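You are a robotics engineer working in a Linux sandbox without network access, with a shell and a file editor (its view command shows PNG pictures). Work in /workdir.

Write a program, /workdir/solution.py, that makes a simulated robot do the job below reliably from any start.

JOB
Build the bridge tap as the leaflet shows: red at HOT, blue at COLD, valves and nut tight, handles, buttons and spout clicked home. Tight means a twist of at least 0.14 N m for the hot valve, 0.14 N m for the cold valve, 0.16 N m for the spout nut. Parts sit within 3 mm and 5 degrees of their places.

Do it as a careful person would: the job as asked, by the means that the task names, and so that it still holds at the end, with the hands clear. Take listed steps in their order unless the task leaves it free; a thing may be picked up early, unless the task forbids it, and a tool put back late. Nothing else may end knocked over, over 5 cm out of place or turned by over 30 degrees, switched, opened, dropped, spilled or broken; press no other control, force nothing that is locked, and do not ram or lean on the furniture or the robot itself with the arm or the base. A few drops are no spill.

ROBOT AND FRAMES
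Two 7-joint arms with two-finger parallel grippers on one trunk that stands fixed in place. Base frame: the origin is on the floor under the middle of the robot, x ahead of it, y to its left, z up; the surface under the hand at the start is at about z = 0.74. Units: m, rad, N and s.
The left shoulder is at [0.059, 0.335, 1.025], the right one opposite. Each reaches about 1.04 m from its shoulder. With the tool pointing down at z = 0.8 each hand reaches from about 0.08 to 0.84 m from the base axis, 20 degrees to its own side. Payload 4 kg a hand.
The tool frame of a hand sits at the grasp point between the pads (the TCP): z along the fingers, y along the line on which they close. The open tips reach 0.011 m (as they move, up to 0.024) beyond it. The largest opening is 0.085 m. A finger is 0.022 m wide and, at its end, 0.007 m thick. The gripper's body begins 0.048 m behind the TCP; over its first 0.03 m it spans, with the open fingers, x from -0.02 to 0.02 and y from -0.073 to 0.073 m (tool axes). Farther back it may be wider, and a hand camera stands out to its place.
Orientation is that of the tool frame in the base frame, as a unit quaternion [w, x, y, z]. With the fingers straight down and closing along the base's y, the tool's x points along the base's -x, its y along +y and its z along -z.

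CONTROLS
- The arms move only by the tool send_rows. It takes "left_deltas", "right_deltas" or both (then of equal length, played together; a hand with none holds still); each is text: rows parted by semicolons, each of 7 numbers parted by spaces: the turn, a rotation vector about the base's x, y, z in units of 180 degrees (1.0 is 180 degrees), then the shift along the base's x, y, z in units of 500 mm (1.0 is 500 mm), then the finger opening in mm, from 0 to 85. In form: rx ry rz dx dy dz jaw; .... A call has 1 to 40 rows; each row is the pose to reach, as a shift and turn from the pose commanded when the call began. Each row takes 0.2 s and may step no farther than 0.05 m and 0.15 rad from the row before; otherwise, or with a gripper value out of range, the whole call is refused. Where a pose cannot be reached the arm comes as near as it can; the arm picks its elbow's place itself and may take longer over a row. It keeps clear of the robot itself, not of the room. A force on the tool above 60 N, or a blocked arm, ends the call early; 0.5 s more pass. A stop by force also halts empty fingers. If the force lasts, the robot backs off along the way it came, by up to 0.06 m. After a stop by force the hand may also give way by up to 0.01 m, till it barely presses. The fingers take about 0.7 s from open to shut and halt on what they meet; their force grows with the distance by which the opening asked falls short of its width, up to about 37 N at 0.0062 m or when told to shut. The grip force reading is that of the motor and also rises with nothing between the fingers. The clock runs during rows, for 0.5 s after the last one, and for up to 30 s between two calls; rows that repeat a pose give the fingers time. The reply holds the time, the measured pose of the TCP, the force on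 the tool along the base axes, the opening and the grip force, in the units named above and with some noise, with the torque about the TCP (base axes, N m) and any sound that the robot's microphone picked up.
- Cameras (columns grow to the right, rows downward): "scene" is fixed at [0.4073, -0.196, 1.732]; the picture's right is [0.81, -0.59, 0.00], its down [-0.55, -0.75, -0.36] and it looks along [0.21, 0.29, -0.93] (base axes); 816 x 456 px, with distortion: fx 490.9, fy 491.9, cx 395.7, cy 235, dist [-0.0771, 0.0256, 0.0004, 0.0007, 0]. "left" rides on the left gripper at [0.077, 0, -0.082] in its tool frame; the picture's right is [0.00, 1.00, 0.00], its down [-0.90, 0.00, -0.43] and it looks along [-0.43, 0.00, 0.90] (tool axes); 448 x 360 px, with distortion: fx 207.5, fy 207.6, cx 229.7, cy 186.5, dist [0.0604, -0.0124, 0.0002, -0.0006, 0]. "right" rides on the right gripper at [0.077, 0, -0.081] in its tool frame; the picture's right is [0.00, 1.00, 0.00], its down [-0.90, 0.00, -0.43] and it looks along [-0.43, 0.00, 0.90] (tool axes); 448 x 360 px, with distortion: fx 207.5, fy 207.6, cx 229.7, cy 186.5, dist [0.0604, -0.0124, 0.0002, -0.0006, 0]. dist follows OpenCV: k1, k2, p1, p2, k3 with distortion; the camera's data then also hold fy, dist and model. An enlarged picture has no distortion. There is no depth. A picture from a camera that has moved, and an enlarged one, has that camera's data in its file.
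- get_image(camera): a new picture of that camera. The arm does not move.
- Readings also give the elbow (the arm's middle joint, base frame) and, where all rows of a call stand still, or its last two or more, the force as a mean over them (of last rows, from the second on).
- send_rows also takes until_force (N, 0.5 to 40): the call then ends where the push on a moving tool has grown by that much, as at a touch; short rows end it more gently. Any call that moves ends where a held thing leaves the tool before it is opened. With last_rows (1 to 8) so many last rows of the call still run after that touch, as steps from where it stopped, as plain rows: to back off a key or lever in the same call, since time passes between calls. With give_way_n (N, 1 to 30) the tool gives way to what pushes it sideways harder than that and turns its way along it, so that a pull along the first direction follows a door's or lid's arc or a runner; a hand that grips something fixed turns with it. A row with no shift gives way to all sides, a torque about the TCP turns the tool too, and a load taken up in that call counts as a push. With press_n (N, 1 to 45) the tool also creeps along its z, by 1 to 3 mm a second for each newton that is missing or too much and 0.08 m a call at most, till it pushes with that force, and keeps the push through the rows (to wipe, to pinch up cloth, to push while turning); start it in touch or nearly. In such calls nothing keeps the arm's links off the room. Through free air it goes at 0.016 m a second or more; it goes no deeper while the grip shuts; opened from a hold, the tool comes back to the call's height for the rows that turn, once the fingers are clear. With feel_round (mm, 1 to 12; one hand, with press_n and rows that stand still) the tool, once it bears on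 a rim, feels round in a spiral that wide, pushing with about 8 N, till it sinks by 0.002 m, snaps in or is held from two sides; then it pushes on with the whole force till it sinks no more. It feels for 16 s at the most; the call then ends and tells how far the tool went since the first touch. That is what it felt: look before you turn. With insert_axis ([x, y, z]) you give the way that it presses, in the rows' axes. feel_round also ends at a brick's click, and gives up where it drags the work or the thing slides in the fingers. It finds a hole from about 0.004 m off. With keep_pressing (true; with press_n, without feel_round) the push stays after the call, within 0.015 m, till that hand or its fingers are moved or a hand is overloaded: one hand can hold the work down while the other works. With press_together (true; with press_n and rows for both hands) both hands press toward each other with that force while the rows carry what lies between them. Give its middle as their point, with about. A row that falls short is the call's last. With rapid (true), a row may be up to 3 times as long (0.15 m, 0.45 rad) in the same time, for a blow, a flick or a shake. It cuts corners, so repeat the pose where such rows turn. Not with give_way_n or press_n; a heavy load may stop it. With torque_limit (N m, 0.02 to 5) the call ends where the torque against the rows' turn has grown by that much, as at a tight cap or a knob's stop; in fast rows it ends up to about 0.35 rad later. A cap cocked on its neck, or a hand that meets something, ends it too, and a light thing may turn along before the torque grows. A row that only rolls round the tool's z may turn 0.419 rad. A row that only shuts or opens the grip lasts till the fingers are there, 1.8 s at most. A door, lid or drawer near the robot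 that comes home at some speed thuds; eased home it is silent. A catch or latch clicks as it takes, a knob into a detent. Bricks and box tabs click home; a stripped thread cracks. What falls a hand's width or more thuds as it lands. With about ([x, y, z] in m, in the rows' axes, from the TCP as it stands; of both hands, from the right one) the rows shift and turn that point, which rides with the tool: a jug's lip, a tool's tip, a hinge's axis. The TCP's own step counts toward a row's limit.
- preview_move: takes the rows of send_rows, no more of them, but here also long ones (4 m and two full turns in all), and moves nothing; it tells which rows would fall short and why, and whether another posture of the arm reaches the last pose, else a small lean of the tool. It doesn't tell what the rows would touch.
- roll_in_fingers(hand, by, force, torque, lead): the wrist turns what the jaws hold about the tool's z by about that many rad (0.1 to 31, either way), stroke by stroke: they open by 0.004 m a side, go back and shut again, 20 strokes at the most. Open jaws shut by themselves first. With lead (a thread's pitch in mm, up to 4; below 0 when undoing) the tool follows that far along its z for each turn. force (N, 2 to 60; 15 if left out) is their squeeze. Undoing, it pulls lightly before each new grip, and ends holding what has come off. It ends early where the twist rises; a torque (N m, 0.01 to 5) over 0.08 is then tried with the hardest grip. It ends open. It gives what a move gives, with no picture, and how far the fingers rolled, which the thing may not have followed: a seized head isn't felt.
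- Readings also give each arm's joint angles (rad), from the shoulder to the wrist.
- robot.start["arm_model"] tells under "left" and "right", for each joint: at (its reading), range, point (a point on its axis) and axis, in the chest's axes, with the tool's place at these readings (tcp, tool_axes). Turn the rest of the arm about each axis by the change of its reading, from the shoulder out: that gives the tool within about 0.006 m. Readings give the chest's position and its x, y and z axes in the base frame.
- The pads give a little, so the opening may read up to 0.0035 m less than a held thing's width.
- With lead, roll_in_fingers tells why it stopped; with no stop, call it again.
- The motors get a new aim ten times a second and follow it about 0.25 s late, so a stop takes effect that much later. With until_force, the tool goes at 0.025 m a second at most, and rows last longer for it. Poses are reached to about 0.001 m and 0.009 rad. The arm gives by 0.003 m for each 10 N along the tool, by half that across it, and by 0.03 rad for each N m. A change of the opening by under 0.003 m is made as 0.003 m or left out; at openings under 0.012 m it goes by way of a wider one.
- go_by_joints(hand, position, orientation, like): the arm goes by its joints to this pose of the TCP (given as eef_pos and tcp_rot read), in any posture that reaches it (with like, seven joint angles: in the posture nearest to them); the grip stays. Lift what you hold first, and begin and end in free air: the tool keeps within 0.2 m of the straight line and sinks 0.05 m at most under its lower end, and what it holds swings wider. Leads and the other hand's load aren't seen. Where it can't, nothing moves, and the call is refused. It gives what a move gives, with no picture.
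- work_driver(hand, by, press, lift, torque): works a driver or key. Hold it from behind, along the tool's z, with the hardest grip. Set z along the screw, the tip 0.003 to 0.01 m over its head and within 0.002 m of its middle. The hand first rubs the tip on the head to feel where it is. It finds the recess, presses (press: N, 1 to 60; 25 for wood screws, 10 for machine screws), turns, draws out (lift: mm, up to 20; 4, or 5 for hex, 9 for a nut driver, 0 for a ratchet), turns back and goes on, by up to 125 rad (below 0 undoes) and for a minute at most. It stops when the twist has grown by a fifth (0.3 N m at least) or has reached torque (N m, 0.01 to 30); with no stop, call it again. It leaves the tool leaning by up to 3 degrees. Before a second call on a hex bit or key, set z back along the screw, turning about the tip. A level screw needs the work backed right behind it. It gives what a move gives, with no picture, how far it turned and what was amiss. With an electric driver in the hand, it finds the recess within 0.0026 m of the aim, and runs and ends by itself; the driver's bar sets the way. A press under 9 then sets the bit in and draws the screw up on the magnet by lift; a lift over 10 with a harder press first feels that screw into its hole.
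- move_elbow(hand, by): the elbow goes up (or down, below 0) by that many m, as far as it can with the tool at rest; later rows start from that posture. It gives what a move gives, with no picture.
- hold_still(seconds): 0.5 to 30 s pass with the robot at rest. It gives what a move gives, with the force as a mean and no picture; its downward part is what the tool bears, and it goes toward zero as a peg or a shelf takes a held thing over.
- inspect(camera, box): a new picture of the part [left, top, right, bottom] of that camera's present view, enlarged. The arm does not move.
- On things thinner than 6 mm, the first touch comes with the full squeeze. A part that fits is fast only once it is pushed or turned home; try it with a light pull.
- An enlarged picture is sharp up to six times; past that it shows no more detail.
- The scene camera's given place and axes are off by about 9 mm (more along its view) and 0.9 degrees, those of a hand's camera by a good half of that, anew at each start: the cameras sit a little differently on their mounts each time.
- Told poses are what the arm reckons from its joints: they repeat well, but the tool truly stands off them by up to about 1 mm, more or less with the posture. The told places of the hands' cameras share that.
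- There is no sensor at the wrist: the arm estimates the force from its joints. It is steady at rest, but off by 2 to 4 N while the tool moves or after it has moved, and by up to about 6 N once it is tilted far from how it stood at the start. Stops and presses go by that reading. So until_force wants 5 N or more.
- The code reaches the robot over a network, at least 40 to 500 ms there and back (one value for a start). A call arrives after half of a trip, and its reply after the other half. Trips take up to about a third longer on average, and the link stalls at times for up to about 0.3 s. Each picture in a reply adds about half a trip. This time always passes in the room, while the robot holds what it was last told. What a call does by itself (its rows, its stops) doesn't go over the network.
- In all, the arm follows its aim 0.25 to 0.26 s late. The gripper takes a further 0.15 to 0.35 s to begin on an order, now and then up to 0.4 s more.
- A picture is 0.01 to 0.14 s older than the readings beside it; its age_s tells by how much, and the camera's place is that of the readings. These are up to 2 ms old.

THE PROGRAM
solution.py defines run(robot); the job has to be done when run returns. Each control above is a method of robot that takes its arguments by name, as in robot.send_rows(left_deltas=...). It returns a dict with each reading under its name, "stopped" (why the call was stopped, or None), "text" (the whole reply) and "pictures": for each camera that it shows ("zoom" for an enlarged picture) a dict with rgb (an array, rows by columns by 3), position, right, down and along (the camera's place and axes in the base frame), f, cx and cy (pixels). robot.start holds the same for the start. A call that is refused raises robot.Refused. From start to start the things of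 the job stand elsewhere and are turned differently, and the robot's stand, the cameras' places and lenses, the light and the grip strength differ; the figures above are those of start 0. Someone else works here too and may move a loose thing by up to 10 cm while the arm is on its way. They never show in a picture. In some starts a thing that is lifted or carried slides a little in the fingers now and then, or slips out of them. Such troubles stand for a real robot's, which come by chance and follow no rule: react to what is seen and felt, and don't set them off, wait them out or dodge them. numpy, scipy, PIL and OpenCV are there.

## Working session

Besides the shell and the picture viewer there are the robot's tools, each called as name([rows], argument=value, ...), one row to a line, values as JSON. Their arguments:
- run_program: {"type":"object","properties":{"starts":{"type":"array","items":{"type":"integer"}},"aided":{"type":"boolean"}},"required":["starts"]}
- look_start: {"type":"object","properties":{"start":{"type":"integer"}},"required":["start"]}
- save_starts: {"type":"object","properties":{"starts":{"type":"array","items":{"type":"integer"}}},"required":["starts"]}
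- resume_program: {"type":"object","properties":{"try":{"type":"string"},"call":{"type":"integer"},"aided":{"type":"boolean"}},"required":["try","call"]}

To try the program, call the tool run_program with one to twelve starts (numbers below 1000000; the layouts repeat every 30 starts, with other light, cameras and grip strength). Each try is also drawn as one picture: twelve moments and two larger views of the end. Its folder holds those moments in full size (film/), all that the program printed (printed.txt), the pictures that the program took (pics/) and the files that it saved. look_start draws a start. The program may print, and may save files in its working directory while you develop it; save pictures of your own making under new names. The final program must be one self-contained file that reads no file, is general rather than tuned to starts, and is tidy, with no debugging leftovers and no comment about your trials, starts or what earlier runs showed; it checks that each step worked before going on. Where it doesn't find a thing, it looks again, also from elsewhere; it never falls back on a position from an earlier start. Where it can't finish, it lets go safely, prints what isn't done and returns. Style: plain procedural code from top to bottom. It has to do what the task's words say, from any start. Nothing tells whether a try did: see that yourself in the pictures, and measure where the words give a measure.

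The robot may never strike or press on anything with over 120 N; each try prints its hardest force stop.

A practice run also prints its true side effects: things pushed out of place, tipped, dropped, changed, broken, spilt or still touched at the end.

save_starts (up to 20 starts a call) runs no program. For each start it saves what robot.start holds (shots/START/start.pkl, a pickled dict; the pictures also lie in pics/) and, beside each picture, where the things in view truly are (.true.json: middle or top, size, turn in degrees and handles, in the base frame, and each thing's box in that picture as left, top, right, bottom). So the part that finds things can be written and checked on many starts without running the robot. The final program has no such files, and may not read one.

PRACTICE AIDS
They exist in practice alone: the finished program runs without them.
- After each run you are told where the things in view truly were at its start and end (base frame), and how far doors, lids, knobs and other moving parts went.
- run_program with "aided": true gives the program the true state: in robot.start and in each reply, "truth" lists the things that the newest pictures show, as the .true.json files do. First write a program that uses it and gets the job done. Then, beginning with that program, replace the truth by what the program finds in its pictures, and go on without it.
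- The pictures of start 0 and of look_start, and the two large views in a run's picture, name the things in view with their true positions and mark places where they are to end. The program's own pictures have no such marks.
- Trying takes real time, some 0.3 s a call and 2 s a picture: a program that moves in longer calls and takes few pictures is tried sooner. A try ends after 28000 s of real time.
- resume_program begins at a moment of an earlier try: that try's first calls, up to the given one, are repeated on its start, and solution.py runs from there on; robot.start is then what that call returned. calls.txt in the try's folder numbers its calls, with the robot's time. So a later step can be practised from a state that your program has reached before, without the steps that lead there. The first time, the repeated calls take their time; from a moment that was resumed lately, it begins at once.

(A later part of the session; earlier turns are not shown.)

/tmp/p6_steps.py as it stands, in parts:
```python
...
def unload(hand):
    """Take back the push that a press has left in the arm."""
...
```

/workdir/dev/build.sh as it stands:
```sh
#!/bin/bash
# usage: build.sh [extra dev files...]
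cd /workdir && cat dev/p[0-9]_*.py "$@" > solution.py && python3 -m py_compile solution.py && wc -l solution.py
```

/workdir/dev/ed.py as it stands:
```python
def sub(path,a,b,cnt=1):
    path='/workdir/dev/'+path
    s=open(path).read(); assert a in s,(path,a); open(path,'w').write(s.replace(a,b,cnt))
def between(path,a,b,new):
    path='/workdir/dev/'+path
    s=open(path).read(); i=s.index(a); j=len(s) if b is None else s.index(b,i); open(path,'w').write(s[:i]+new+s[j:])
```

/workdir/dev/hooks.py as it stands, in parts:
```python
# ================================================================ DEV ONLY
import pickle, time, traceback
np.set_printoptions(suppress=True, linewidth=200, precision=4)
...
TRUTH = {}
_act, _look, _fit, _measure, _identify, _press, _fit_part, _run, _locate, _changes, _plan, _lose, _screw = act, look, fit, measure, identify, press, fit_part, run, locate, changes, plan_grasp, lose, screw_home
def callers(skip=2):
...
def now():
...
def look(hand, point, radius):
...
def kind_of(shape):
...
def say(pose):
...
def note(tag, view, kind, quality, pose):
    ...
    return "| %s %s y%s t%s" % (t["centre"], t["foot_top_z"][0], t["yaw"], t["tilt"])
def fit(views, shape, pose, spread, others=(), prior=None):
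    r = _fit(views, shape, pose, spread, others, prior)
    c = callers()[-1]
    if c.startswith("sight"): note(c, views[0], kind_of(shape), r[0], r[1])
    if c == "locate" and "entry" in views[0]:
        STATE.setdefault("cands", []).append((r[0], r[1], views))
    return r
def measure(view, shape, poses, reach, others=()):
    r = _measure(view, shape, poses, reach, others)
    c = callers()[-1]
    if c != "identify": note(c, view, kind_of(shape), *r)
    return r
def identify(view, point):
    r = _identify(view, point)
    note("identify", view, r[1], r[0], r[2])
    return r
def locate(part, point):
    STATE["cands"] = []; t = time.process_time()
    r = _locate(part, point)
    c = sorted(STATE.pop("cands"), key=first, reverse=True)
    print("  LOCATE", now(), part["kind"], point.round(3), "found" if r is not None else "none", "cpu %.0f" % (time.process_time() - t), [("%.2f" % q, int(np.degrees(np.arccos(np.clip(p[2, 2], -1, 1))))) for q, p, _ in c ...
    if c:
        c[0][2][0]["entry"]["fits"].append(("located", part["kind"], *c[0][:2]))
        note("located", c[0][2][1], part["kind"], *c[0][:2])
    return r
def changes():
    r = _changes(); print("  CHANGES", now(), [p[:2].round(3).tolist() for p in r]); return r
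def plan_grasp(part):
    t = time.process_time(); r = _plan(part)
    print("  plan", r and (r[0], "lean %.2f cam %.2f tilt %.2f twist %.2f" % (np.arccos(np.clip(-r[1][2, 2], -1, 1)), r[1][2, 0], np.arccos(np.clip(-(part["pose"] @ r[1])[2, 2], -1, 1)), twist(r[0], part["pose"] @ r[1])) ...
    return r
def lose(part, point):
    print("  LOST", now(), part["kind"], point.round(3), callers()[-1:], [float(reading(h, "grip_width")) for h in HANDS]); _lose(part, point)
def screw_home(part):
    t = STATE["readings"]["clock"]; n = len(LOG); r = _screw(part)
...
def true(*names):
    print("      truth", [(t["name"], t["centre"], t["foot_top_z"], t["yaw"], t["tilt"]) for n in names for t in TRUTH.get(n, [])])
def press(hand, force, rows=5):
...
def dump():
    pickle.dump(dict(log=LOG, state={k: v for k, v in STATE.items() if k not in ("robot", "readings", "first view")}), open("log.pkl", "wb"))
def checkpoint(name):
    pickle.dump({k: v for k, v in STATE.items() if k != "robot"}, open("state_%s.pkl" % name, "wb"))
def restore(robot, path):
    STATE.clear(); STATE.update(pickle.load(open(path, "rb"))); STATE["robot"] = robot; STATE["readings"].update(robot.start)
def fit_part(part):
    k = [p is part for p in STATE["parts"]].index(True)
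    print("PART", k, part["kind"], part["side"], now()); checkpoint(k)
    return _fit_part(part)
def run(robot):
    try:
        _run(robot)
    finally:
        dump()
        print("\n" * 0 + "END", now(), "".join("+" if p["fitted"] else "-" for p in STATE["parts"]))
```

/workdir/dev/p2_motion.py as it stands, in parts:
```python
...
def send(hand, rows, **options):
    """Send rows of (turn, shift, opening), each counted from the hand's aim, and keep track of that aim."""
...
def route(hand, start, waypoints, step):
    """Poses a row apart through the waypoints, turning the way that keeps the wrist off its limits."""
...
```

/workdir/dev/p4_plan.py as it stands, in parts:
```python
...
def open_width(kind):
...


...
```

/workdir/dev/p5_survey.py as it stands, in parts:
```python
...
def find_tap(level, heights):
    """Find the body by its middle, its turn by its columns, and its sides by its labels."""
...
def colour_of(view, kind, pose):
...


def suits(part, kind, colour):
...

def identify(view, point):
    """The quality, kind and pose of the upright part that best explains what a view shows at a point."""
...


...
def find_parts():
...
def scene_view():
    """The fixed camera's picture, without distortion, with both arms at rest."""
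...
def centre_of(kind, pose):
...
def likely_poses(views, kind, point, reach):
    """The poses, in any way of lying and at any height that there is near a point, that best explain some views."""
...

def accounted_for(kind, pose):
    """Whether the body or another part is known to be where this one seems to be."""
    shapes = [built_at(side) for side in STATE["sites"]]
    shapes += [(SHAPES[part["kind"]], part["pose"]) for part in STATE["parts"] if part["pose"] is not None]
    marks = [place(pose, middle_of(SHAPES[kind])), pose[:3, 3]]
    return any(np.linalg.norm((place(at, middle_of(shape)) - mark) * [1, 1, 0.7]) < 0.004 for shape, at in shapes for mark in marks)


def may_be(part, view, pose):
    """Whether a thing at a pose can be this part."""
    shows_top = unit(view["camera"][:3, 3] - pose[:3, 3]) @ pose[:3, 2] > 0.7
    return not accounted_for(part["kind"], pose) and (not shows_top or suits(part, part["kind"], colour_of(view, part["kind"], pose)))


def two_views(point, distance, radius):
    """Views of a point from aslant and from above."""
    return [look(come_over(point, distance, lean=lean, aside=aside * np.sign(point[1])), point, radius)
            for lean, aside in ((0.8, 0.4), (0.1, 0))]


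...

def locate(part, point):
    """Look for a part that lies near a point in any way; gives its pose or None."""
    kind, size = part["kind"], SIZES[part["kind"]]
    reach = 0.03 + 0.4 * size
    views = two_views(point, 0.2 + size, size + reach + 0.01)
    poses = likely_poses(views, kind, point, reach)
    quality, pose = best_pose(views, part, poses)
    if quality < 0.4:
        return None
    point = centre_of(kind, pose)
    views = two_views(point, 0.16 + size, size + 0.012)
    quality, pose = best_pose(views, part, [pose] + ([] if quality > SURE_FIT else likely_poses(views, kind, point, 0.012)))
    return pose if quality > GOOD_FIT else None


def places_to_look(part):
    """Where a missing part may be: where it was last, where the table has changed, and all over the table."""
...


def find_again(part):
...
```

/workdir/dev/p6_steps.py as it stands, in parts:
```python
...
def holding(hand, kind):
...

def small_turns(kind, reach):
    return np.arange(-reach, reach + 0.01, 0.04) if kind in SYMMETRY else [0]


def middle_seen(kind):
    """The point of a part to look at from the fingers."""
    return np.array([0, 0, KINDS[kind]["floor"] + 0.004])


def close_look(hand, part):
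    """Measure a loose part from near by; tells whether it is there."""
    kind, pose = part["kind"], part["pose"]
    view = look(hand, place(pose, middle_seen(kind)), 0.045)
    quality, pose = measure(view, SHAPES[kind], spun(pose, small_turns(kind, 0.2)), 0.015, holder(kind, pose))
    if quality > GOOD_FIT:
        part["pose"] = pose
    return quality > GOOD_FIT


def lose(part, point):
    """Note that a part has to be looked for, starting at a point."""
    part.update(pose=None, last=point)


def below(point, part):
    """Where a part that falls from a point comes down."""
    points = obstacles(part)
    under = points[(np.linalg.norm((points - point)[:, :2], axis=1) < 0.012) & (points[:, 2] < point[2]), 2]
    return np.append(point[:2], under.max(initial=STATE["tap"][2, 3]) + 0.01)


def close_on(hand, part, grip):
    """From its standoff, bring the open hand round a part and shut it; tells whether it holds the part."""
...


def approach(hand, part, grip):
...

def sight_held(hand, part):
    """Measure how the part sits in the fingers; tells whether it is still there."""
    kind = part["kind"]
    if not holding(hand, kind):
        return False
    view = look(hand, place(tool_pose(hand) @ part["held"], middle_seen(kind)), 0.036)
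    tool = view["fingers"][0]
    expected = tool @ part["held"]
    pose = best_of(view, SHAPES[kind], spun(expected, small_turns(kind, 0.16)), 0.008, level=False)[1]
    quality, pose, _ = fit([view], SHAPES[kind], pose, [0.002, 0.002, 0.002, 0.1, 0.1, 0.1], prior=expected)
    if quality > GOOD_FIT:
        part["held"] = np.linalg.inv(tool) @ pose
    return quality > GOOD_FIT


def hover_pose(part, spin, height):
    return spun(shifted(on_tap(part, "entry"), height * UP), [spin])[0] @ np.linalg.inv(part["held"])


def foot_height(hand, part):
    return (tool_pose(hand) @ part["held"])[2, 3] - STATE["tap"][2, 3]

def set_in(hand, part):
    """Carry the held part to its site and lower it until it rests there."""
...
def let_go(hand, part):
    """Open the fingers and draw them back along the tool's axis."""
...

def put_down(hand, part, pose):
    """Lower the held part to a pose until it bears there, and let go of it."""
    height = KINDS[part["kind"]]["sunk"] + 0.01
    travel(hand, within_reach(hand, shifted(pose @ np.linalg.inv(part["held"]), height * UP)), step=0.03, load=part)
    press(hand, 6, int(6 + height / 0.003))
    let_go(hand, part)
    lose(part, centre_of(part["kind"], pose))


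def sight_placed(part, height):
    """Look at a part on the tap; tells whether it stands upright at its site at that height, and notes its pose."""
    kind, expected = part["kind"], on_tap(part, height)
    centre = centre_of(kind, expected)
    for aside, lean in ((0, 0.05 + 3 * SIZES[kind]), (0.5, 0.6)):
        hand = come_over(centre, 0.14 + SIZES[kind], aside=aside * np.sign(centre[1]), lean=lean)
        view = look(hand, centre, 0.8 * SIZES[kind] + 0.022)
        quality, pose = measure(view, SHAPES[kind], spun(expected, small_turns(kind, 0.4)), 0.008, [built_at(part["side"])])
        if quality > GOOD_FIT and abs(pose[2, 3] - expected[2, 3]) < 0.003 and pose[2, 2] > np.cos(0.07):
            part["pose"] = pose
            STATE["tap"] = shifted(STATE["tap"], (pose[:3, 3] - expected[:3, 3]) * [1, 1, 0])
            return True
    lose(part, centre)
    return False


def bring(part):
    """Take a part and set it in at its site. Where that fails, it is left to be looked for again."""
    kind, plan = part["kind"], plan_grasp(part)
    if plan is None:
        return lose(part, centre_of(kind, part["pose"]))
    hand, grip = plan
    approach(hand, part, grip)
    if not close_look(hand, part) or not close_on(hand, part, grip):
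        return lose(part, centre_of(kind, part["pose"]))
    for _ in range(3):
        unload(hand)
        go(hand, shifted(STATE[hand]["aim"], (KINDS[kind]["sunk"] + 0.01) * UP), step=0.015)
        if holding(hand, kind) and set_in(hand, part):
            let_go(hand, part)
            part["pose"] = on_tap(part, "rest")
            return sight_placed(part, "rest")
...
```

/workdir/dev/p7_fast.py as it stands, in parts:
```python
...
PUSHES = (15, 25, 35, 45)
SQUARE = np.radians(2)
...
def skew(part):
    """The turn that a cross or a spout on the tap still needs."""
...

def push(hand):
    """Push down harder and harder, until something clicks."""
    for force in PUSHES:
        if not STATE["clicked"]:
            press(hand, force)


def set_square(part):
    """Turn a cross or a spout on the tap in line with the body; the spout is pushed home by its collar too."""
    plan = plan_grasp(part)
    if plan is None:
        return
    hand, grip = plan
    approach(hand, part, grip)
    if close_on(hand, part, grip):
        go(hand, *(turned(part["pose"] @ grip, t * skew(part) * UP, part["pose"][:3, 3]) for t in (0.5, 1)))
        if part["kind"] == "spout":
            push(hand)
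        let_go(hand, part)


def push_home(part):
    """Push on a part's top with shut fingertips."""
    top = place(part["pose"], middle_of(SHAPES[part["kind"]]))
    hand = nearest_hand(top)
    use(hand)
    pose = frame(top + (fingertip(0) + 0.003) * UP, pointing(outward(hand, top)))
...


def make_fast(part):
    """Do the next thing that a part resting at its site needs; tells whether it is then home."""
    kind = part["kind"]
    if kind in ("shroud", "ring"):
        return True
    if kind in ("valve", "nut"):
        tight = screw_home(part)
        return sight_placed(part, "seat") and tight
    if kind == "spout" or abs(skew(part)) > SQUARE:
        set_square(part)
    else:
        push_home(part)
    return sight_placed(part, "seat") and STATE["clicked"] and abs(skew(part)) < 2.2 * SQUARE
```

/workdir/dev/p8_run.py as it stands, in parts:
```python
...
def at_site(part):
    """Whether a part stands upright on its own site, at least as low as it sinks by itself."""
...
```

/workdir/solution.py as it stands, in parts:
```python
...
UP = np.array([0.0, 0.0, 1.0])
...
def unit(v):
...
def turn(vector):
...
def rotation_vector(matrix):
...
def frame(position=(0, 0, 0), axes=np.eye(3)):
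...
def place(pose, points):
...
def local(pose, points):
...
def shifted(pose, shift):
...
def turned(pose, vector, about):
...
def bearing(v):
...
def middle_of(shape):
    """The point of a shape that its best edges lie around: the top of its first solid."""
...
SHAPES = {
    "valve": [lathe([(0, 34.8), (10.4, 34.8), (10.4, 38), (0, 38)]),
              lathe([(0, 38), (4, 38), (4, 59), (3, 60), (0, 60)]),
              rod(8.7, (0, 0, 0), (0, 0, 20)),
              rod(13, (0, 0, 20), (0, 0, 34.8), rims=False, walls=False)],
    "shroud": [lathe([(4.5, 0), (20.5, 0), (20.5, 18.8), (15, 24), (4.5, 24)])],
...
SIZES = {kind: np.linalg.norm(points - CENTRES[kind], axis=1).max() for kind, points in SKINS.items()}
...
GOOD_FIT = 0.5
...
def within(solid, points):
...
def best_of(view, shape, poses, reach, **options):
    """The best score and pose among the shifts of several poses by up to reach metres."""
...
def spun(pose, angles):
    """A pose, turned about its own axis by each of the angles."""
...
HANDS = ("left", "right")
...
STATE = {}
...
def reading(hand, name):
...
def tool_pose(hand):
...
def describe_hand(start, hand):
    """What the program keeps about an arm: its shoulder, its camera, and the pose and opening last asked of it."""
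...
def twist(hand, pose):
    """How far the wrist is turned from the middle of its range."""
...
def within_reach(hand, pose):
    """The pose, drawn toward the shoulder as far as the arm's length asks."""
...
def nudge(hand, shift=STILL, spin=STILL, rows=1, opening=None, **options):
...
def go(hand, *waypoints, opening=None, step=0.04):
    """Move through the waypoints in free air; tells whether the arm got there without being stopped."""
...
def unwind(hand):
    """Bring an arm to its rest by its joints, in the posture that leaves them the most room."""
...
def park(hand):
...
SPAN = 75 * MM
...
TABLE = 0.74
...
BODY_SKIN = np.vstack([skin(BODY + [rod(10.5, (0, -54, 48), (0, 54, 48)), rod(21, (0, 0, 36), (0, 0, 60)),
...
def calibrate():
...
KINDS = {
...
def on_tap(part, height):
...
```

```bash
cd /workdir; cat > dev/e1.py <<'E'
exec(open('/workdir/dev/ed.py').read())
between('p5_survey.py','def accounted_for','def two_views','''def accounted_for(kind, pose):
    """Whether the body or another part is known to be where this one seems to be."""
    shapes = [built_at(side) for side in STATE["sites"]]
    shapes += [(SHAPES[part["kind"]], part["pose"]) for part in STATE["parts"] if part["pose"] is not None]
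    marks = [place(pose, middle_of(SHAPES[kind])), pose[:3, 3]]
    if any(np.linalg.norm((place(at, middle_of(shape)) - mark) * [1, 1, 0.7]) < 0.004 for shape, at in shapes for mark in marks):
        return True
    probes = local(pose, place(STATE["tap"], BODY_SKIN))[:, None] + 0.0015 * np.vstack([np.eye(3), -np.eye(3)])
    return sum(within(solid, probes).all(1).sum() for solid in SHAPES[kind]) > 3


def may_be(part, view, pose):
    """Whether a thing at a pose can be this part."""
    kind = part["kind"]
    shows_top = unit(view["camera"][:3, 3] - pose[:3, 3]) @ pose[:3, 2] > 0.7
    return not accounted_for(kind, pose) and (not shows_top or suits(part, kind, colour_of(view, kind, pose)))


''')
between('p5_survey.py','def locate','def places_to_look','''def locate(part, point):
    """Look for a part that lies near a point in any way; gives its pose or None."""
    kind, size, poses = part["kind"], SIZES[part["kind"]], []
    for reach in (0.03 + 0.4 * size, 0.01 + 0.4 * size):
        views = two_views(point, 0.19 + size, size + reach + 0.005)
        quality, pose = best_pose(views, part, poses + likely_poses(views, kind, point, reach))
        if not 0.38 < quality < SURE_FIT:
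            break
        point, poses = centre_of(kind, pose), [pose]
    return pose if quality > GOOD_FIT else None


''')
between('p6_steps.py','def small_turns','def close_on','''def small_turns(kind, reach):
    return np.arange(-reach, reach + 0.01, 0.04) if kind in SYMMETRY else [0]


def middle_seen(kind):
    """The point of a part to look at from the fingers."""
    return np.array([0, 0, KINDS[kind]["floor"] + 0.004])


def close_look(hand, part):
    """Measure a loose part from near by; tells whether it is there."""
    kind, pose = part["kind"], part["pose"]
    view = look(hand, place(pose, middle_seen(kind)), max(0.045, 0.9 * SIZES[kind]))
    quality, pose = measure([view], SHAPES[kind], spun(pose, small_turns(kind, 0.16)), 0.015, holder(kind, pose))
    if quality > GOOD_FIT:
        part["pose"] = pose
    return quality > GOOD_FIT


def lose(part, pose):
    """Note that a part has to be looked for, starting at a pose."""
    part.update(pose=None, last=pose)


def fallen(part, pose):
    """Where a part that falls from a pose comes down."""
    points, foot = obstacles(part), pose[:3, 3]
    under = points[(np.linalg.norm((points - foot)[:, :2], axis=1) < 0.012) & (points[:, 2] < foot[2]), 2]
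    return shifted(pose, (under.max(initial=STATE["tap"][2, 3]) - foot[2]) * UP)


''')
between('p6_steps.py','def sight_held','def hover_pose','''def sight_held(hand, part):
    """Measure how the part sits in the fingers; tells whether it is still there."""
    kind, shape = part["kind"], SHAPES[part["kind"]]
    if not holding(hand, kind):
        return False
    view = look(hand, place(tool_pose(hand) @ part["held"], middle_seen(kind)), max(0.036, 0.7 * SIZES[kind]))
    tool = view["fingers"][0]
    expected, best = tool @ part["held"], (0, None)
    # A part may have slid between the pads, and turned about the line on which they close.
    for tips, reach, spread in (([0], 0.005, 0.002), (np.arange(-0.5, 0.51, 0.1), 0.015, 0.005)):
        poses = [turned(pose, tip * tool[:3, 1], place(pose, middle_seen(kind)))
                 for tip in tips for pose in spun(expected, small_turns(kind, 0.12))]
        for pose in best_of(view, shape, poses, reach, level=False)[1], expected:
            if best[0] < SURE_FIT:
                best = max(best, fit_hard([view], shape, pose, [spread] * 3 + [0.1] * 3, prior=expected), key=first)
    if best[0] > GOOD_FIT:
        part["held"] = np.linalg.inv(tool) @ best[1]
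    return best[0] > GOOD_FIT


''')
between('p6_steps.py','def put_down',None,'''def put_down(hand, part, pose):
    """Lower the held part, with the tool going to a pose or as near to it as it bears, and let go of it."""
    height = KINDS[part["kind"]]["sunk"] + 0.012
    travel(hand, within_reach(hand, shifted(pose, height * UP)), step=0.03, load=part)
    if holding(hand, part["kind"]):
        nudge(hand, pose[:3, 3] - STATE[hand]["aim"][:3, 3], rows=int(height / 0.004), until_force=8)
    lose(part, fallen(part, tool_pose(hand) @ part["held"]))
    let_go(hand, part)


def sight_placed(part, height):
    """Look at a part on the tap; tells whether it stands upright at its site at that height, and notes its pose."""
    kind, expected, views = part["kind"], on_tap(part, height), []
    centre, site = centre_of(kind, expected), [built_at(part["side"])]
    for aside, lean in ((0, 0.05 + 3 * SIZES[kind]), (0.5, 0.6)):
        hand = come_over(centre, 0.14 + SIZES[kind], aside=aside * np.sign(centre[1]), lean=lean)
        views.append(look(hand, centre, 0.8 * SIZES[kind] + 0.022))
        if kind == "spout" and len(views) == 1:
            continue
        quality, pose = measure(views, SHAPES[kind], spun(expected, small_turns(kind, 0.4)), 0.008, site)
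        if quality > GOOD_FIT and abs(pose[2, 3] - expected[2, 3]) < 0.003 and pose[2, 2] > np.cos(0.07):
            part["pose"] = pose
            STATE["tap"] = shifted(STATE["tap"], (pose[:3, 3] - expected[:3, 3]) * [1, 1, 0])
            return True
    lose(part, expected)
    return False


def take(part, hand, grip):
    """Pick a part up; where that fails, it is left to be looked for again."""
    approach(hand, part, grip)
    if close_look(hand, part) and close_on(hand, part, grip):
        return True
    lose(part, part["pose"])
    return False


def lift(hand, part):
    unload(hand)
    go(hand, shifted(STATE[hand]["aim"], (KINDS[part["kind"]]["sunk"] + 0.01) * UP), step=0.015)


def lay_better(part):
    """Move a part that can't be brought from where and how it lies to a free spot, turning it over if need be."""
    plan = plan_grasp(part, deliver=False)
    if plan is None:
        lose(part, part["pose"])
    elif take(part, *plan):
        hand, grip = plan
        lift(hand, part)
        pose = plan_release(hand, part)
        put_down(hand, part, part["pose"] @ grip if pose is None else pose)


def bring(part):
    """Take a part and set it in at its site. Where that fails, it is left to be looked for again."""
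    plan = plan_grasp(part)
    if plan is None:
        return lay_better(part)
    if not take(part, *plan):
        return
    hand = plan[0]
    for _ in range(3):
        lift(hand, part)
        if holding(hand, part["kind"]) and set_in(hand, part):
            let_go(hand, part)
            part["pose"] = on_tap(part, "rest")
            return sight_placed(part, "rest")
        if not holding(hand, part["kind"]):
            return lose(part, fallen(part, tool_pose(hand) @ part["held"]))
    put_down(hand, part, part["pose"] @ np.linalg.inv(part["held"]))
    find_tap(STATE["tap"][2, 3], [0])
''')
between('p7_fast.py','def push(hand)','def push_home','''def push(hand):
    """Push down harder and harder, until something clicks."""
    for force in PUSHES:
        if not STATE["clicked"]:
            press(hand, force)
    for _ in range(2):
        if not STATE["clicked"] and 35 < reading(hand, "force")[2] < 50:
            nudge(hand, -0.003 * UP, rows=4)


def set_square(part):
    """Turn a cross or a spout on the tap in line with the body; the spout is pushed home by its collar too."""
    plan = plan_grasp(part)
    if plan is None:
        return
    hand, grip = plan
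    approach(hand, part, grip)
    if close_on(hand, part, grip):
        foot, angle = part["pose"][:3, 3], bearing(part["pose"][:3, 0])
        go(hand, *(frame(foot, turn((angle + t * skew(part)) * UP)) @ grip for t in (0.5, 1)))
        if part["kind"] == "spout":
            push(hand)
        let_go(hand, part)


''')
between('p7_fast.py','def make_fast',None,'''def make_fast(part):
    """Do the next thing that a part resting at its site needs; tells whether it is then home."""
    kind = part["kind"]
    if kind in ("shroud", "ring"):
        return True
    if kind in ("valve", "nut"):
        part["fast"] = screw_home(part)
    elif not STATE["clicked"] and (kind == "spout" or abs(skew(part)) > SQUARE):
        set_square(part)
    elif not STATE["clicked"]:
        push_home(part)
    part["fast"] |= STATE["clicked"]
    return sight_placed(part, "seat") and part["fast"]
''')
between('p8_run.py','def fit_part',None,'''def fit_part(part):
    """Bring one part to its place and make it fast; tells whether that worked."""
    STATE["clicked"] = False
    STATE["scenes"].append(scene_view())
    for _ in range(12):
        if part["pose"] is None and not find_again(part):
            return False
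        if at_site(part):
            if make_fast(part):
                return True
        elif part["fast"]:
            return False
        else:
            bring(part)
    return False


def begin(robot):
    parts = [{"kind": kind, "side": side, "pose": None, "last": None, "missed": [], "fast": False, "fitted": False}
             for kind, side in LEAFLET]
    STATE.clear()
    STATE.update(robot=robot, readings=dict(robot.start), busy=None, clicked=False, parts=parts, fixtures=[], homes=[],
                 scenes=[], tap=frame((0, 0, TABLE)), sites={"red": (0, SPAN, 0), "blue": (0, -SPAN, 0), None: (0, 0, 0)})
    for hand in HANDS:
        STATE[hand] = describe_hand(robot.start, hand)


def build():
    for hand in HANDS:
        unwind(hand)
    STATE["scenes"].append(scene_view())
    if not any(find_tap(TABLE + 0.01, np.arange(-0.02, 0.021, 0.01)) and calibrate() for _ in range(3)):
        print("The tap's body was not found.")
        return
    find_parts()
    for part in STATE["parts"]:
        part["fitted"] = fit_part(part)
        if not part["fitted"]:
            return


def run(robot):
    begin(robot)
    build()
    for hand in HANDS:
        park(hand)
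    for part in STATE["parts"]:
        if not part["fitted"]:
            print("Not done:", {"red": "hot ", "blue": "cold ", None: ""}[part["side"]] + part["kind"])
''')
# hooks
s=open('/workdir/dev/hooks.py').read()
i=s.index('def fit(views'); j=s.index('def identify')
s=s[:i]+'''def fit(views, shape, pose, spread, others=(), prior=None):
    r = _fit(views, shape, pose, spread, others, prior)
    if sys._getframe(1).f_code.co_name == "sight_site": note("sight_site", views[0], kind_of(shape), r[0], r[1])
    return r
_fit_hard, _best_pose, _sight_held, _release = fit_hard, best_pose, sight_held, plan_release
def sight_held(hand, part):
    global fit_hard
    tries, before = [], part["held"].copy()
    def spy(views, *a, **k):
        tries.append((*_fit_hard(views, *a, **k), views[0])); return tries[-1][:2]
    fit_hard = spy
    try: r = _sight_held(hand, part)
    finally: fit_hard = _fit_hard
    if tries:
        q, pose, view = max(tries, key=first); note("sight_held%d" % len(tries), view, part["kind"], q, pose)
        d = place(part["held"], middle_seen(part["kind"])) - place(before, middle_seen(part["kind"])); a = rotation_vector(part["held"][:3, :3] @ before[:3, :3].T)
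        if np.abs(d).max() > 0.0015 or np.abs(a[:2]).max() > 0.035: print("   SLID", (d * 1e3).round(1), np.degrees(a).round(1))
    return r
def measure(views, shape, poses, reach, others=(), effort=_fit_hard):
    r = _measure(views, shape, poses, reach, others, effort)
    c = callers()[-1]
    if c != "identify":
        note(c, views[-1], kind_of(shape), *r)
    return r
def best_pose(views, part, poses):
    r = _best_pose(views, part, poses)
    if r[1] is not None:
        views[0]["entry"]["fits"].append(("best_pose", part["kind"], *r)); note("best_pose", views[1], part["kind"], *r)
    return r
def plan_release(hand, part):
    t = time.process_time(); r = _release(hand, part)
    print("  release", r is not None and (say(r @ part["held"]), "tool tilt %.2f" % np.arccos(-r[2, 2])), "cpu %.1f" % (time.process_time() - t))
    return r
'''+s[j:]
i=s.index('def locate('); j=s.index('def screw_home')
s=s[:i]+'''def locate(part, point):
    t = time.process_time()
    r = _locate(part, point)
    print("  LOCATE", now(), part["kind"], point.round(3), "found" if r is not None else "none", "cpu %.0f" % (time.process_time() - t))
    return r
def changes(before, view):
    r = _changes(before, view); print("  CHANGES", now(), [p[:2].round(3).tolist() for p in r]); return r
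def plan_grasp(part, deliver=True):
    t = time.process_time(); r = _plan(part, deliver)
    print("  plan", deliver, r and (r[0], "lean %.2f cam %.2f tilt %.2f twist %.2f" % (np.arccos(np.clip(-r[1][2, 2], -1, 1)), r[1][2, 0], np.arccos(np.clip(-(part["pose"] @ r[1])[2, 2], -1, 1)), twist(r[0], part["pose"] @ r[1]))), "cpu %.1f" % (time.process_time() - t))
    return r
def lose(part, pose):
    print("  LOST", now(), part["kind"], centre_of(part["kind"], pose).round(3), callers()[-1:], [float(reading(h, "grip_width")) for h in HANDS]); _lose(part, pose)
'''+s[j:]
s=s.replace('import pickle, time, traceback','import pickle, sys, time, traceback').replace('"readings", "first view")','"readings", "scenes")')
s=s.replace('''pickle.dump({k: v for k, v in STATE.items() if k != "robot"}''','''pickle.dump({k: v[:1] if k == "scenes" else v for k, v in STATE.items() if k != "robot"}''')
s=s.replace('''for t in TRUTH''','''for t in TRUTH''')
open('/workdir/dev/hooks.py','w').write(s)
E
python3 dev/e1.py; dev/build.sh dev/hooks.py; python3 -m pyflakes solution.py 2>&1 | head; du -sh runs; df -h /workdir | tail -1
```

```text
1642 solution.py
python3.13: No module named pyflakes
690M	runs
/dev/vda        252G  2.3G   79G   3% /
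```

```bash
cd /workdir; cat > dev/drops.py <<'E'


# ================================================================ DEV ONLY: forced drops
_go = go
RNG = np.random.default_rng()
def go(hand, *waypoints, opening=None, step=0.04):
    c = callers()[-2:]
    part = next((p for p in STATE["parts"] if not p["fitted"]), None)
    if c == ["set_in", "travel"] and not part.get("dropped"):
        part["dropped"] = True
        arm = STATE[hand]
        poses = route(hand, arm["aim"], waypoints, step)[:40]
        k = int(RNG.integers(min(3, len(poses) - 1), len(poses) + 1))
        aim = arm["aim"]
        rows = [(rotation_vector(p[:3, :3] @ aim[:3, :3].T), p[:3, 3] - aim[:3, 3], 0 if i < k - 3 else open_width(part["kind"])) for i, p in enumerate(poses[:k])]
        send(hand, rows)
        nudge(hand, rows=2)
        print("  DROP", now(), part["kind"], "row", k, "of", len(poses), "foot", (tool_pose(hand) @ part["held"])[:3, 3].round(3))
        _go(hand, shifted(arm["aim"], 0.03 * UP))
        nudge(hand, opening=0)
        return False
    return _go(hand, *waypoints, opening=opening, step=step)
E
dev/build.sh dev/hooks.py dev/drops.py
```

```text
1664 solution.py
```

run_program(starts=[11,13,14,15], aided=true)

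```text
start 11: the program ran to its end; ended at 366 s after 232 calls; force stops 0; side effects: none; picture: runs/018_start11/film.png
truly, at the start (base frame, m): valve shroud middle [0.595, 0.27, 0.763], turned -90.0 degrees; valve shroud middle [0.675, 0.27, 0.763], turned -90.0 degrees; bearing ring middle [0.755, 0.27, 0.755], turned -90.0 degrees; hot valve middle [0.66, 0.18, 0.783], turned -90.0 degrees; hot handle middle [0.595, -0.28, 0.764], turned -90.0 degrees; hot button middle [0.765, 0.18, 0.775], turned -90.0 degrees; cold valve middle [0.595, 0.18, 0.783], turned -90.0 degrees; cold handle middle [0.695, -0.28, 0.764], turned -70.0 degrees; cold button middle [0.715, 0.18, 0.775], turned -90.0 degrees; spout nut middle [0.57, -0.185, 0.759], turned -90.0 degrees; swivel spout middle [0.82, -0.074, 0.828], turned 180.0 degrees; tap body middle [0.665, 0.0, 0.792], turned -90.0 degrees; tap board middle [0.685, 0.0, 0.761], turned -90.0 degrees
truly, at the end (base frame, m): valve shroud middle [0.595, 0.27, 0.763], turned -90.0 degrees; valve shroud middle [0.675, 0.27, 0.763], turned -90.0 degrees; bearing ring middle [0.755, 0.27, 0.755], turned -90.0 degrees; hot valve middle [0.665, 0.075, 0.83], turned 169.0 degrees; hot handle middle [0.595, -0.28, 0.764], turned -90.0 degrees; hot button middle [0.765, 0.18, 0.775], turned -90.0 degrees; cold valve middle [0.595, 0.18, 0.783], turned -90.0 degrees; cold handle middle [0.695, -0.28, 0.764], turned -70.0 degrees; cold button middle [0.715, 0.18, 0.775], turned -90.0 degrees; spout nut middle [0.57, -0.185, 0.759], turned -90.0 degrees; swivel spout middle [0.82, -0.074, 0.828], turned 180.0 degrees
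t_placed #183 292s valve  q 0.29 [668.4  74.8 792.3] tilt 0>-0 yaw 0.2 | [0.665, 0.075, 0.83] 0.8 y169.0 t0
  LOST #183 292s valve [0.665 0.075 0.822] ['sight_placed'] [0.0847, 0.0853]
  best_pose    #187 297s valve  q 0.89 [664.6  74.5 799.5] tilt 0>-0 yaw 0.0 | [0.665, 0.075, 0.83] 0.8 y169.0 t0
  LOCATE #187 297s valve [0.665 0.075 0.822] found cpu 4
  screwed False #191 306s took 9 strokes 0
  sight_placed #193 308s valve  q 0.95 [664.6  74.5 799.9] tilt 0>-0 yaw 0.2 | [0.665, 0.075, 0.83] 0.8 y169.0 t0
  sight_placed #195 310s valve  q 0.35 [668.4  74.9 792.3] tilt 0>0 yaw 0.2 | [0.665, 0.075, 0.83] 0.8 y169.0 t0
  LOST #195 310s valve [0.665 0.075 0.822] ['sight_placed'] [0.0853, 0.0853]
  best_pose    #199 315s valve  q 0.87 [664.4  74.8 799.9] tilt 0>-0 yaw 0.0 | [0.665, 0.075, 0.83] 0.8 y169.0 t0
  LOCATE #199 315s valve [0.665 0.075 0.822] found cpu 4
  screwed False #203 324s took 9 strokes 0
  sight_placed #205 326s valve  q 0.93 [664.4  74.4 800. ] tilt 0>-0 yaw 0.2 | [0.665, 0.075, 0.83] 0.8 y169.0 t0
  sight_placed #207 328s valve  q 0.90 [664.4  74.4 800.5] tilt 0>-0 yaw 0.2 | [0.665, 0.075, 0.83] 0.8 y169.0 t0
  LOST #207 328s valve [0.665 0.075 0.822] ['sight_placed'] [0.0853, 0.0853]
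  best_pose    #211 332s valve  q 0.90 [664.7  75.1 799.5] tilt 0>-0 yaw -0.0 | [0.665, 0.075, 0.83] 0.8 y169.0 t0
  LOCATE #211 332s valve [0.665 0.075 0.822] found cpu 4
  screwed False #215 342s took 9 strokes 0
  sight_placed #217 343s valve  q 0.93 [664.7  74.  798.7] tilt 0>0 yaw 0.2 | [0.665, 0.075, 0.83] 0.8 y169.0 t0
  sight_placed #219 346s valve  q 0.91 [664.6  74.4 799.4] tilt 0>-0 yaw 0.2 | [0.665, 0.075, 0.83] 0.8 y169.0 t0
  LOST #219 346s valve [0.665 0.075 0.822] ['sight_placed'] [0.0853, 0.0853]
  best_pose    #223 350s valve  q 0.76 [664.2  74.3 799.6] tilt 1>0 yaw 0.0 | [0.665, 0.075, 0.83] 0.8 y169.0 t0
  LOCATE #223 350s valve [0.665 0.075 0.822] found cpu 4
  screwed False #227 359s took 9 strokes 0
  sight_placed #229 360s valve  q 0.92 [664.6  74.3 799.7] tilt 0>-0 yaw 0.2 | [0.665, 0.075, 0.83] 0.8 y169.0 t0
  sight_placed #231 363s valve  q 0.89 [664.5  74.3 799.8] tilt 0>-0 yaw 0.2 | [0.665, 0.075, 0.83] 0.8 y169.0 t0
  LOST #231 363s valve [0.665 0.075 0.822] ['sight_placed'] [0.0847, 0.0853]
Not done: hot valve
Not done: cold valve
Not done: cold shroud
Not done: hot shroud
Not done: ring
Not done: nut
Not done: cold handle
Not done: hot handle
Not done: cold button
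Not done: hot button
Not done: spout
END #232 366s -----------

start 13: the program ran to its end; ended at 1070 s after 485 calls; force stops 0; side effects: none; picture: runs/018_start13/film.png
truly, at the start (base frame, m): valve shroud middle [0.595, 0.27, 0.763], turned -90.0 degrees; valve shroud middle [0.675, 0.27, 0.763], turned -90.0 degrees; bearing ring middle [0.755, 0.27, 0.755], turned -90.0 degrees; hot valve middle [0.66, 0.18, 0.783], turned -90.0 degrees; hot handle middle [0.595, -0.28, 0.764], turned -90.0 degrees; hot button middle [0.765, 0.18, 0.775], turned -90.0 degrees; cold valve middle [0.595, 0.18, 0.783], turned -90.0 degrees; cold handle middle [0.695, -0.28, 0.764], turned -70.0 degrees; cold button middle [0.715, 0.18, 0.775], turned -90.0 degrees; spout nut middle [0.57, -0.185, 0.759], turned -90.0 degrees; swivel spout middle [0.82, -0.074, 0.828], turned 180.0 degrees; tap body middle [0.665, 0.0, 0.792], turned -90.0 degrees; tap board middle [0.685, 0.0, 0.761], turned -90.0 degrees
truly, at the end (base frame, m): valve shroud middle [0.665, -0.076, 0.825], turned -102.0 degrees; valve shroud middle [0.613, 0.235, 0.763], turned -96.0 degrees; bearing ring middle [0.755, 0.27, 0.755], turned -90.0 degrees; hot valve middle [0.665, 0.075, 0.823], turned -78.0 degrees; hot handle middle [0.595, -0.28, 0.764], turned -90.0 degrees; hot button middle [0.765, 0.18, 0.775], turned -90.0 degrees; cold valve middle [0.665, -0.075, 0.823], turned 50.0 degrees; cold handle middle [0.695, -0.28, 0.764], turned -70.0 degrees; cold button middle [0.715, 0.18, 0.775], turned -90.0 degrees; spout nut middle [0.57, -0.185, 0.759], turned -90.0 degrees; swivel spout middle [0.82, -0.074, 0.828], turned 180.0 degrees
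75.3] tilt 179>-0 yaw 128.0 | [0.613, 0.237, 0.763] 0.751 y147.0 t180
  LOCATE #428 946s shroud [0.634 0.27  0.756] found cpu 3
  plan True None cpu 0.2
  plan False ('left', 'lean 1.94 cam -0.93 tilt 1.21 twist -0.75') cpu 0.2
  close_look   #430 953s shroud q 0.74 [613.  238.5 775.3] tilt 179>-0 yaw 128.1 | [0.613, 0.237, 0.763] 0.751 y147.0 t180
  release ('[640.1 279.5 772.6] tilt 68>-120 yaw 60.0', 'tool tilt 0.75') cpu 0.2
  LOST #436 965s shroud [0.634 0.27  0.756] ['put_down'] [0.0401, 0.0851]
  best_pose    #442 974s shroud q 0.76 [614.7 236.8 775.2] tilt 179>-0 yaw -180.0 | [0.615, 0.237, 0.763] 0.751 y-105.0 t180
  LOCATE #442 974s shroud [0.634 0.27  0.756] found cpu 4
  plan True None cpu 0.2
  plan False ('left', 'lean 1.94 cam -0.93 tilt 1.21 twist -0.89') cpu 0.2
  close_look   #444 981s shroud q 0.83 [614.4 238.  776.3] tilt 180>0 yaw -180.0 | [0.615, 0.237, 0.763] 0.751 y-105.0 t180
  release ('[640.1 279.6 772.6] tilt 68>-120 yaw -18.0', 'tool tilt 0.75') cpu 0.2
  LOST #450 994s shroud [0.635 0.27  0.756] ['put_down'] [0.0395, 0.0851]
  best_pose    #456 1002s shroud q 0.82 [614.4 236.4 775.7] tilt 180>-0 yaw 128.2 | [0.615, 0.236, 0.763] 0.751 y14.0 t180
  LOCATE #456 1002s shroud [0.635 0.27  0.756] found cpu 4
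  plan True None cpu 0.2
  plan False ('left', 'lean 1.94 cam -0.93 tilt 1.20 twist -0.75') cpu 0.2
  close_look   #458 1010s shroud q 0.77 [614.3 237.2 775.7] tilt 180>-0 yaw 128.4 | [0.615, 0.236, 0.763] 0.751 y14.0 t180
  release ('[640.1 279.6 772.7] tilt 68>-120 yaw 60.0', 'tool tilt 0.75') cpu 0.2
  LOST #464 1022s shroud [0.634 0.269 0.756] ['put_down'] [0.0409, 0.0851]
  best_pose    #470 1031s shroud q 0.64 [620.2 234.  775. ] tilt 179>-0 yaw -180.0 | [0.62, 0.234, 0.763] 0.751 y140.0 t180
  best_pose    #474 1042s shroud q 0.72 [620.4 234.2 775.4] tilt 180>0 yaw -180.0 | [0.62, 0.234, 0.763] 0.751 y140.0 t180
  LOCATE #474 1042s shroud [0.634 0.269 0.756] found cpu 11
  plan True None cpu 0.2
  plan False ('left', 'lean 1.94 cam -0.93 tilt 1.20 twist -0.89') cpu 0.2
  close_look   #476 1051s shroud q 0.86 [620.1 235.4 776.4] tilt 180>0 yaw -180.0 | [0.62, 0.234, 0.763] 0.751 y140.0 t180
  release ('[640.1 279.5 772.5] tilt 68>-120 yaw -18.0', 'tool tilt 0.75') cpu 0.2
  LOST #482 1064s shroud [0.634 0.27  0.756] ['put_down'] [0.0405, 0.0851]
Not done: hot shroud
Not done: ring
Not done: nut
Not done: cold handle
Not done: hot handle
Not done: cold button
Not done: hot button
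Not done: spout
END #485 1069s +++--------

start 14: the program ran to its end; ended at 471 s after 231 calls; force stops 0; side effects: none; picture: runs/018_start14/film.png
truly, at the start (base frame, m): valve shroud middle [0.595, 0.27, 0.763], turned -90.0 degrees; valve shroud middle [0.675, 0.27, 0.763], turned -90.0 degrees; bearing ring middle [0.755, 0.27, 0.755], turned -90.0 degrees; hot valve middle [0.66, 0.18, 0.783], turned -90.0 degrees; hot handle middle [0.595, -0.28, 0.764], turned -90.0 degrees; hot button middle [0.765, 0.18, 0.775], turned -90.0 degrees; cold valve middle [0.595, 0.18, 0.783], turned -90.0 degrees; cold handle middle [0.695, -0.28, 0.764], turned -70.0 degrees; cold button middle [0.715, 0.18, 0.775], turned -90.0 degrees; spout nut middle [0.57, -0.185, 0.759], turned -90.0 degrees; swivel spout middle [0.82, -0.074, 0.828], turned 180.0 degrees; tap body middle [0.665, 0.0, 0.792], turned -90.0 degrees; tap board middle [0.685, 0.0, 0.761], turned -90.0 degrees
truly, at the end (base frame, m): valve shroud middle [0.595, 0.27, 0.763], turned -90.0 degrees; valve shroud middle [0.675, 0.27, 0.763], turned -90.0 degrees; bearing ring middle [0.755, 0.27, 0.755], turned -90.0 degrees; hot valve middle [0.679, 0.133, 0.764], turned -117.0 degrees; hot handle middle [0.595, -0.28, 0.764], turned -90.0 degrees; hot button middle [0.765, 0.18, 0.775], turned -90.0 degrees; cold valve middle [0.595, 0.18, 0.783], turned -90.0 degrees; cold handle middle [0.695, -0.28, 0.764], turned -70.0 degrees; cold button middle [0.715, 0.18, 0.775], turned -90.0 degrees; spout nut middle [0.57, -0.185, 0.759], turned -90.0 degrees; swivel spout middle [0.82, -0.074, 0.828], turned 180.0 degrees
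19.9 771.7] tilt 81>90 yaw 99.2 | [0.679, 0.133, 0.764] 0.749 y-117.0 t84
  best_pose    #194 366s valve  q 0.52 [656.5 146.1 755.8] tilt 82>-27 yaw -26.6 | [0.679, 0.133, 0.764] 0.749 y-117.0 t84
  LOCATE #194 366s valve [0.678 0.132 0.765] found cpu 10
  plan True None cpu 0.2
  plan False None cpu 0.1
  LOST #194 366s valve [0.683 0.133 0.76 ] ['lay_better'] [0.0851, 0.0851]
  best_pose    #198 377s valve  q 0.56 [659.7 121.4 763.1] tilt 79>90 yaw 98.2 | [0.679, 0.133, 0.764] 0.749 y-117.0 t84
  best_pose    #202 388s valve  q 0.63 [652.2 144.7 760.9] tilt 83>-26 yaw -26.7 | [0.679, 0.133, 0.764] 0.749 y-117.0 t84
  LOCATE #202 388s valve [0.683 0.133 0.76 ] found cpu 10
  plan True None cpu 0.1
  plan False None cpu 0.1
  LOST #202 388s valve [0.679 0.132 0.765] ['lay_better'] [0.0851, 0.0851]
  best_pose    #206 398s valve  q 0.59 [660.3  98.4 762.1] tilt 90>91 yaw -87.3 | [0.679, 0.133, 0.764] 0.749 y-117.0 t84
  best_pose    #210 409s valve  q 0.58 [660.5 157.2 778.9] tilt 102>-89 yaw 97.6 | [0.679, 0.133, 0.764] 0.749 y-117.0 t84
  LOCATE #210 409s valve [0.679 0.132 0.765] found cpu 10
  plan True None cpu 0.3
  plan False ('right', 'lean 1.50 cam -1.00 tilt 0.28 twist 0.94') cpu 0.2
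  close_look   #213 421s valve  q 0.11 [668.7 162.1 778.9] tilt 102>-88 yaw 98.7 | [0.679, 0.133, 0.764] 0.749 y-117.0 t84
  LOST #213 421s valve [0.661 0.128 0.773] ['take'] [0.0851, 0.0412]
  best_pose    #218 432s valve  q 0.59 [657.6 119.6 770.3] tilt 80>90 yaw 98.8 | [0.679, 0.133, 0.764] 0.749 y-117.0 t84
  best_pose    #222 442s valve  q 0.66 [652.5 144.7 760.4] tilt 83>-26 yaw -26.9 | [0.679, 0.133, 0.764] 0.749 y-117.0 t84
  LOCATE #222 442s valve [0.661 0.128 0.773] found cpu 10
  plan True None cpu 0.1
  plan False None cpu 0.1
  LOST #222 442s valve [0.679 0.132 0.764] ['lay_better'] [0.0851, 0.0412]
  best_pose    #226 453s valve  q 0.60 [666.9 119.1 774.6] tilt 80>90 yaw 98.4 | [0.679, 0.133, 0.764] 0.749 y-117.0 t84
  best_pose    #230 464s valve  q 0.65 [650.8 143.9 767.6] tilt 89>-25 yaw -27.7 | [0.679, 0.133, 0.764] 0.749 y-117.0 t84
  LOCATE #230 464s valve [0.679 0.132 0.764] found cpu 9
  plan True None cpu 0.1
  plan False None cpu 0.1
  LOST #230 464s valve [0.678 0.131 0.768] ['lay_better'] [0.0851, 0.0412]
Not done: hot valve
Not done: cold valve
Not done: cold shroud
Not done: hot shroud
Not done: ring
Not done: nut
Not done: cold handle
Not done: hot handle
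Not done: cold button
Not done: hot button
Not done: spout
END #231 471s -----------

start 15: the program ran to its end; ended at 339 s after 209 calls; force stops 0; side effects: none; picture: runs/018_start15/film.png
truly, at the start (base frame, m): valve shroud middle [0.595, 0.27, 0.763], turned -90.0 degrees; valve shroud middle [0.675, 0.27, 0.763], turned -90.0 degrees; bearing ring middle [0.755, 0.27, 0.755], turned -90.0 degrees; hot valve middle [0.66, 0.18, 0.783], turned -90.0 degrees; hot handle middle [0.595, -0.28, 0.764], turned -90.0 degrees; hot button middle [0.765, 0.18, 0.775], turned -90.0 degrees; cold valve middle [0.595, 0.18, 0.783], turned -90.0 degrees; cold handle middle [0.695, -0.28, 0.764], turned -70.0 degrees; cold button middle [0.715, 0.18, 0.775], turned -90.0 degrees; spout nut middle [0.57, -0.185, 0.759], turned -90.0 degrees; swivel spout middle [0.82, -0.074, 0.828], turned 180.0 degrees; tap body middle [0.665, 0.0, 0.792], turned -90.0 degrees
truly, at the end (base frame, m): valve shroud middle [0.595, 0.27, 0.763], turned -90.0 degrees; valve shroud middle [0.675, 0.27, 0.763], turned -90.0 degrees; bearing ring middle [0.755, 0.27, 0.755], turned -90.0 degrees; hot valve middle [0.601, 0.133, 0.765], turned -33.0 degrees; hot handle middle [0.595, -0.28, 0.764], turned -90.0 degrees; hot button middle [0.765, 0.18, 0.775], turned -90.0 degrees; cold valve middle [0.595, 0.18, 0.783], turned -90.0 degrees; cold handle middle [0.695, -0.28, 0.764], turned -70.0 degrees; cold button middle [0.715, 0.18, 0.775], turned -90.0 degrees; spout nut middle [0.57, -0.185, 0.759], turned -90.0 degrees; swivel spout middle [0.82, -0.074, 0.828], turned 180.0 degrees
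 #112 184s valve  q 0.54 [654.2 155.9 769.4] tilt 90>-90 yaw 7.3 | [0.601, 0.133, 0.765] 0.744 y-33.0 t83
  best_pose    #116 195s valve  q 0.51 [657.1 155.6 781.1] tilt 91>-90 yaw 87.9 | [0.601, 0.133, 0.765] 0.744 y-33.0 t83
  LOCATE #116 195s valve [0.618 0.133 0.766] found cpu 10
  plan True ('left', 'lean 1.50 cam 1.00 tilt 0.09 twist -1.22') cpu 0.2
  close_look   #118 203s valve  q 0.31 [661.7 150.8 784.1] tilt 97>-89 yaw 90.6 | [0.601, 0.133, 0.765] 0.744 y-33.0 t83
  LOST #118 203s valve [0.657 0.126 0.781] ['take'] [0.0411, 0.0851]
  best_pose    #122 209s valve  q 0.61 [665.7 155.3 783.3] tilt 91>-90 yaw 87.5 | [0.601, 0.133, 0.765] 0.744 y-33.0 t83
  best_pose    #126 219s valve  q 0.37 [653.8 157.3 768.3] tilt 95>-79 yaw 100.1 | [0.601, 0.133, 0.765] 0.744 y-33.0 t83
  LOCATE #126 219s valve [0.657 0.126 0.781] none cpu 10
  CHANGES #130 235s [[0.639, 0.149]]
  best_pose    #134 241s valve  q 0.60 [658.7 123.3 756.7] tilt 83>89 yaw 80.1 | [0.601, 0.133, 0.765] 0.744 y-33.0 t83
  best_pose    #138 252s valve  q 0.42 [659.9 121.4 759.1] tilt 86>90 yaw 75.1 | [0.601, 0.133, 0.765] 0.744 y-33.0 t83
  LOCATE #138 252s valve [0.639 0.149 0.766] none cpu 9
  CHANGES #138 252s [[0.523, 0.549], [0.678, 0.181], [0.618, 0.133]]
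  best_pose    #142 261s valve  q 0.60 [654.6 157.7 782.9] tilt 100>-91 yaw 97.6 | [0.601, 0.133, 0.765] 0.744 y-33.0 t83
  best_pose    #146 271s valve  q 0.43 [651.2 158.6 780.5] tilt 99>-88 yaw 98.3 | [0.601, 0.133, 0.765] 0.744 y-33.0 t83
  LOCATE #146 271s valve [0.618 0.133 0.766] none cpu 10
  best_pose    #150 280s valve  q 0.39 [664.  136.  793.5] tilt 117>95 yaw -83.3 | [0.601, 0.133, 0.765] 0.744 y-33.0 t83
  best_pose    #154 289s valve  q 0.45 [664.2 122.3 760.7] tilt 88>90 yaw 92.4 | [0.601, 0.133, 0.765] 0.744 y-33.0 t83
  LOCATE #154 289s valve [0.678 0.181 0.766] none cpu 9
  best_pose    #158 302s valve  q 0.25 [460.5 538.3 798.4] tilt 108>-42 yaw 138.5 | [0.595, 0.18, 0.783] 0.753 y-90.0 t0
  LOCATE #158 302s valve [0.523 0.549 0.766] none cpu 2
  identify     #169 310s valve  q 0.56 [659.1 180.  738.5] tilt 0>-0 yaw 0.0 | [0.595, 0.18, 0.783] 0.753 y-90.0 t0
  identify     #192 325s valve  q 0.29 [603.3 -59.5 753.3] tilt 0>-0 yaw 0.0 | [0.601, 0.133, 0.765] 0.744 y-33.0 t83
Not done: hot valve
Not done: cold valve
Not done: cold shroud
Not done: hot shroud
Not done: ring
Not done: nut
Not done: cold handle
Not done: hot handle
Not done: cold button
Not done: hot button
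Not done: spout
END #209 339s -----------
```

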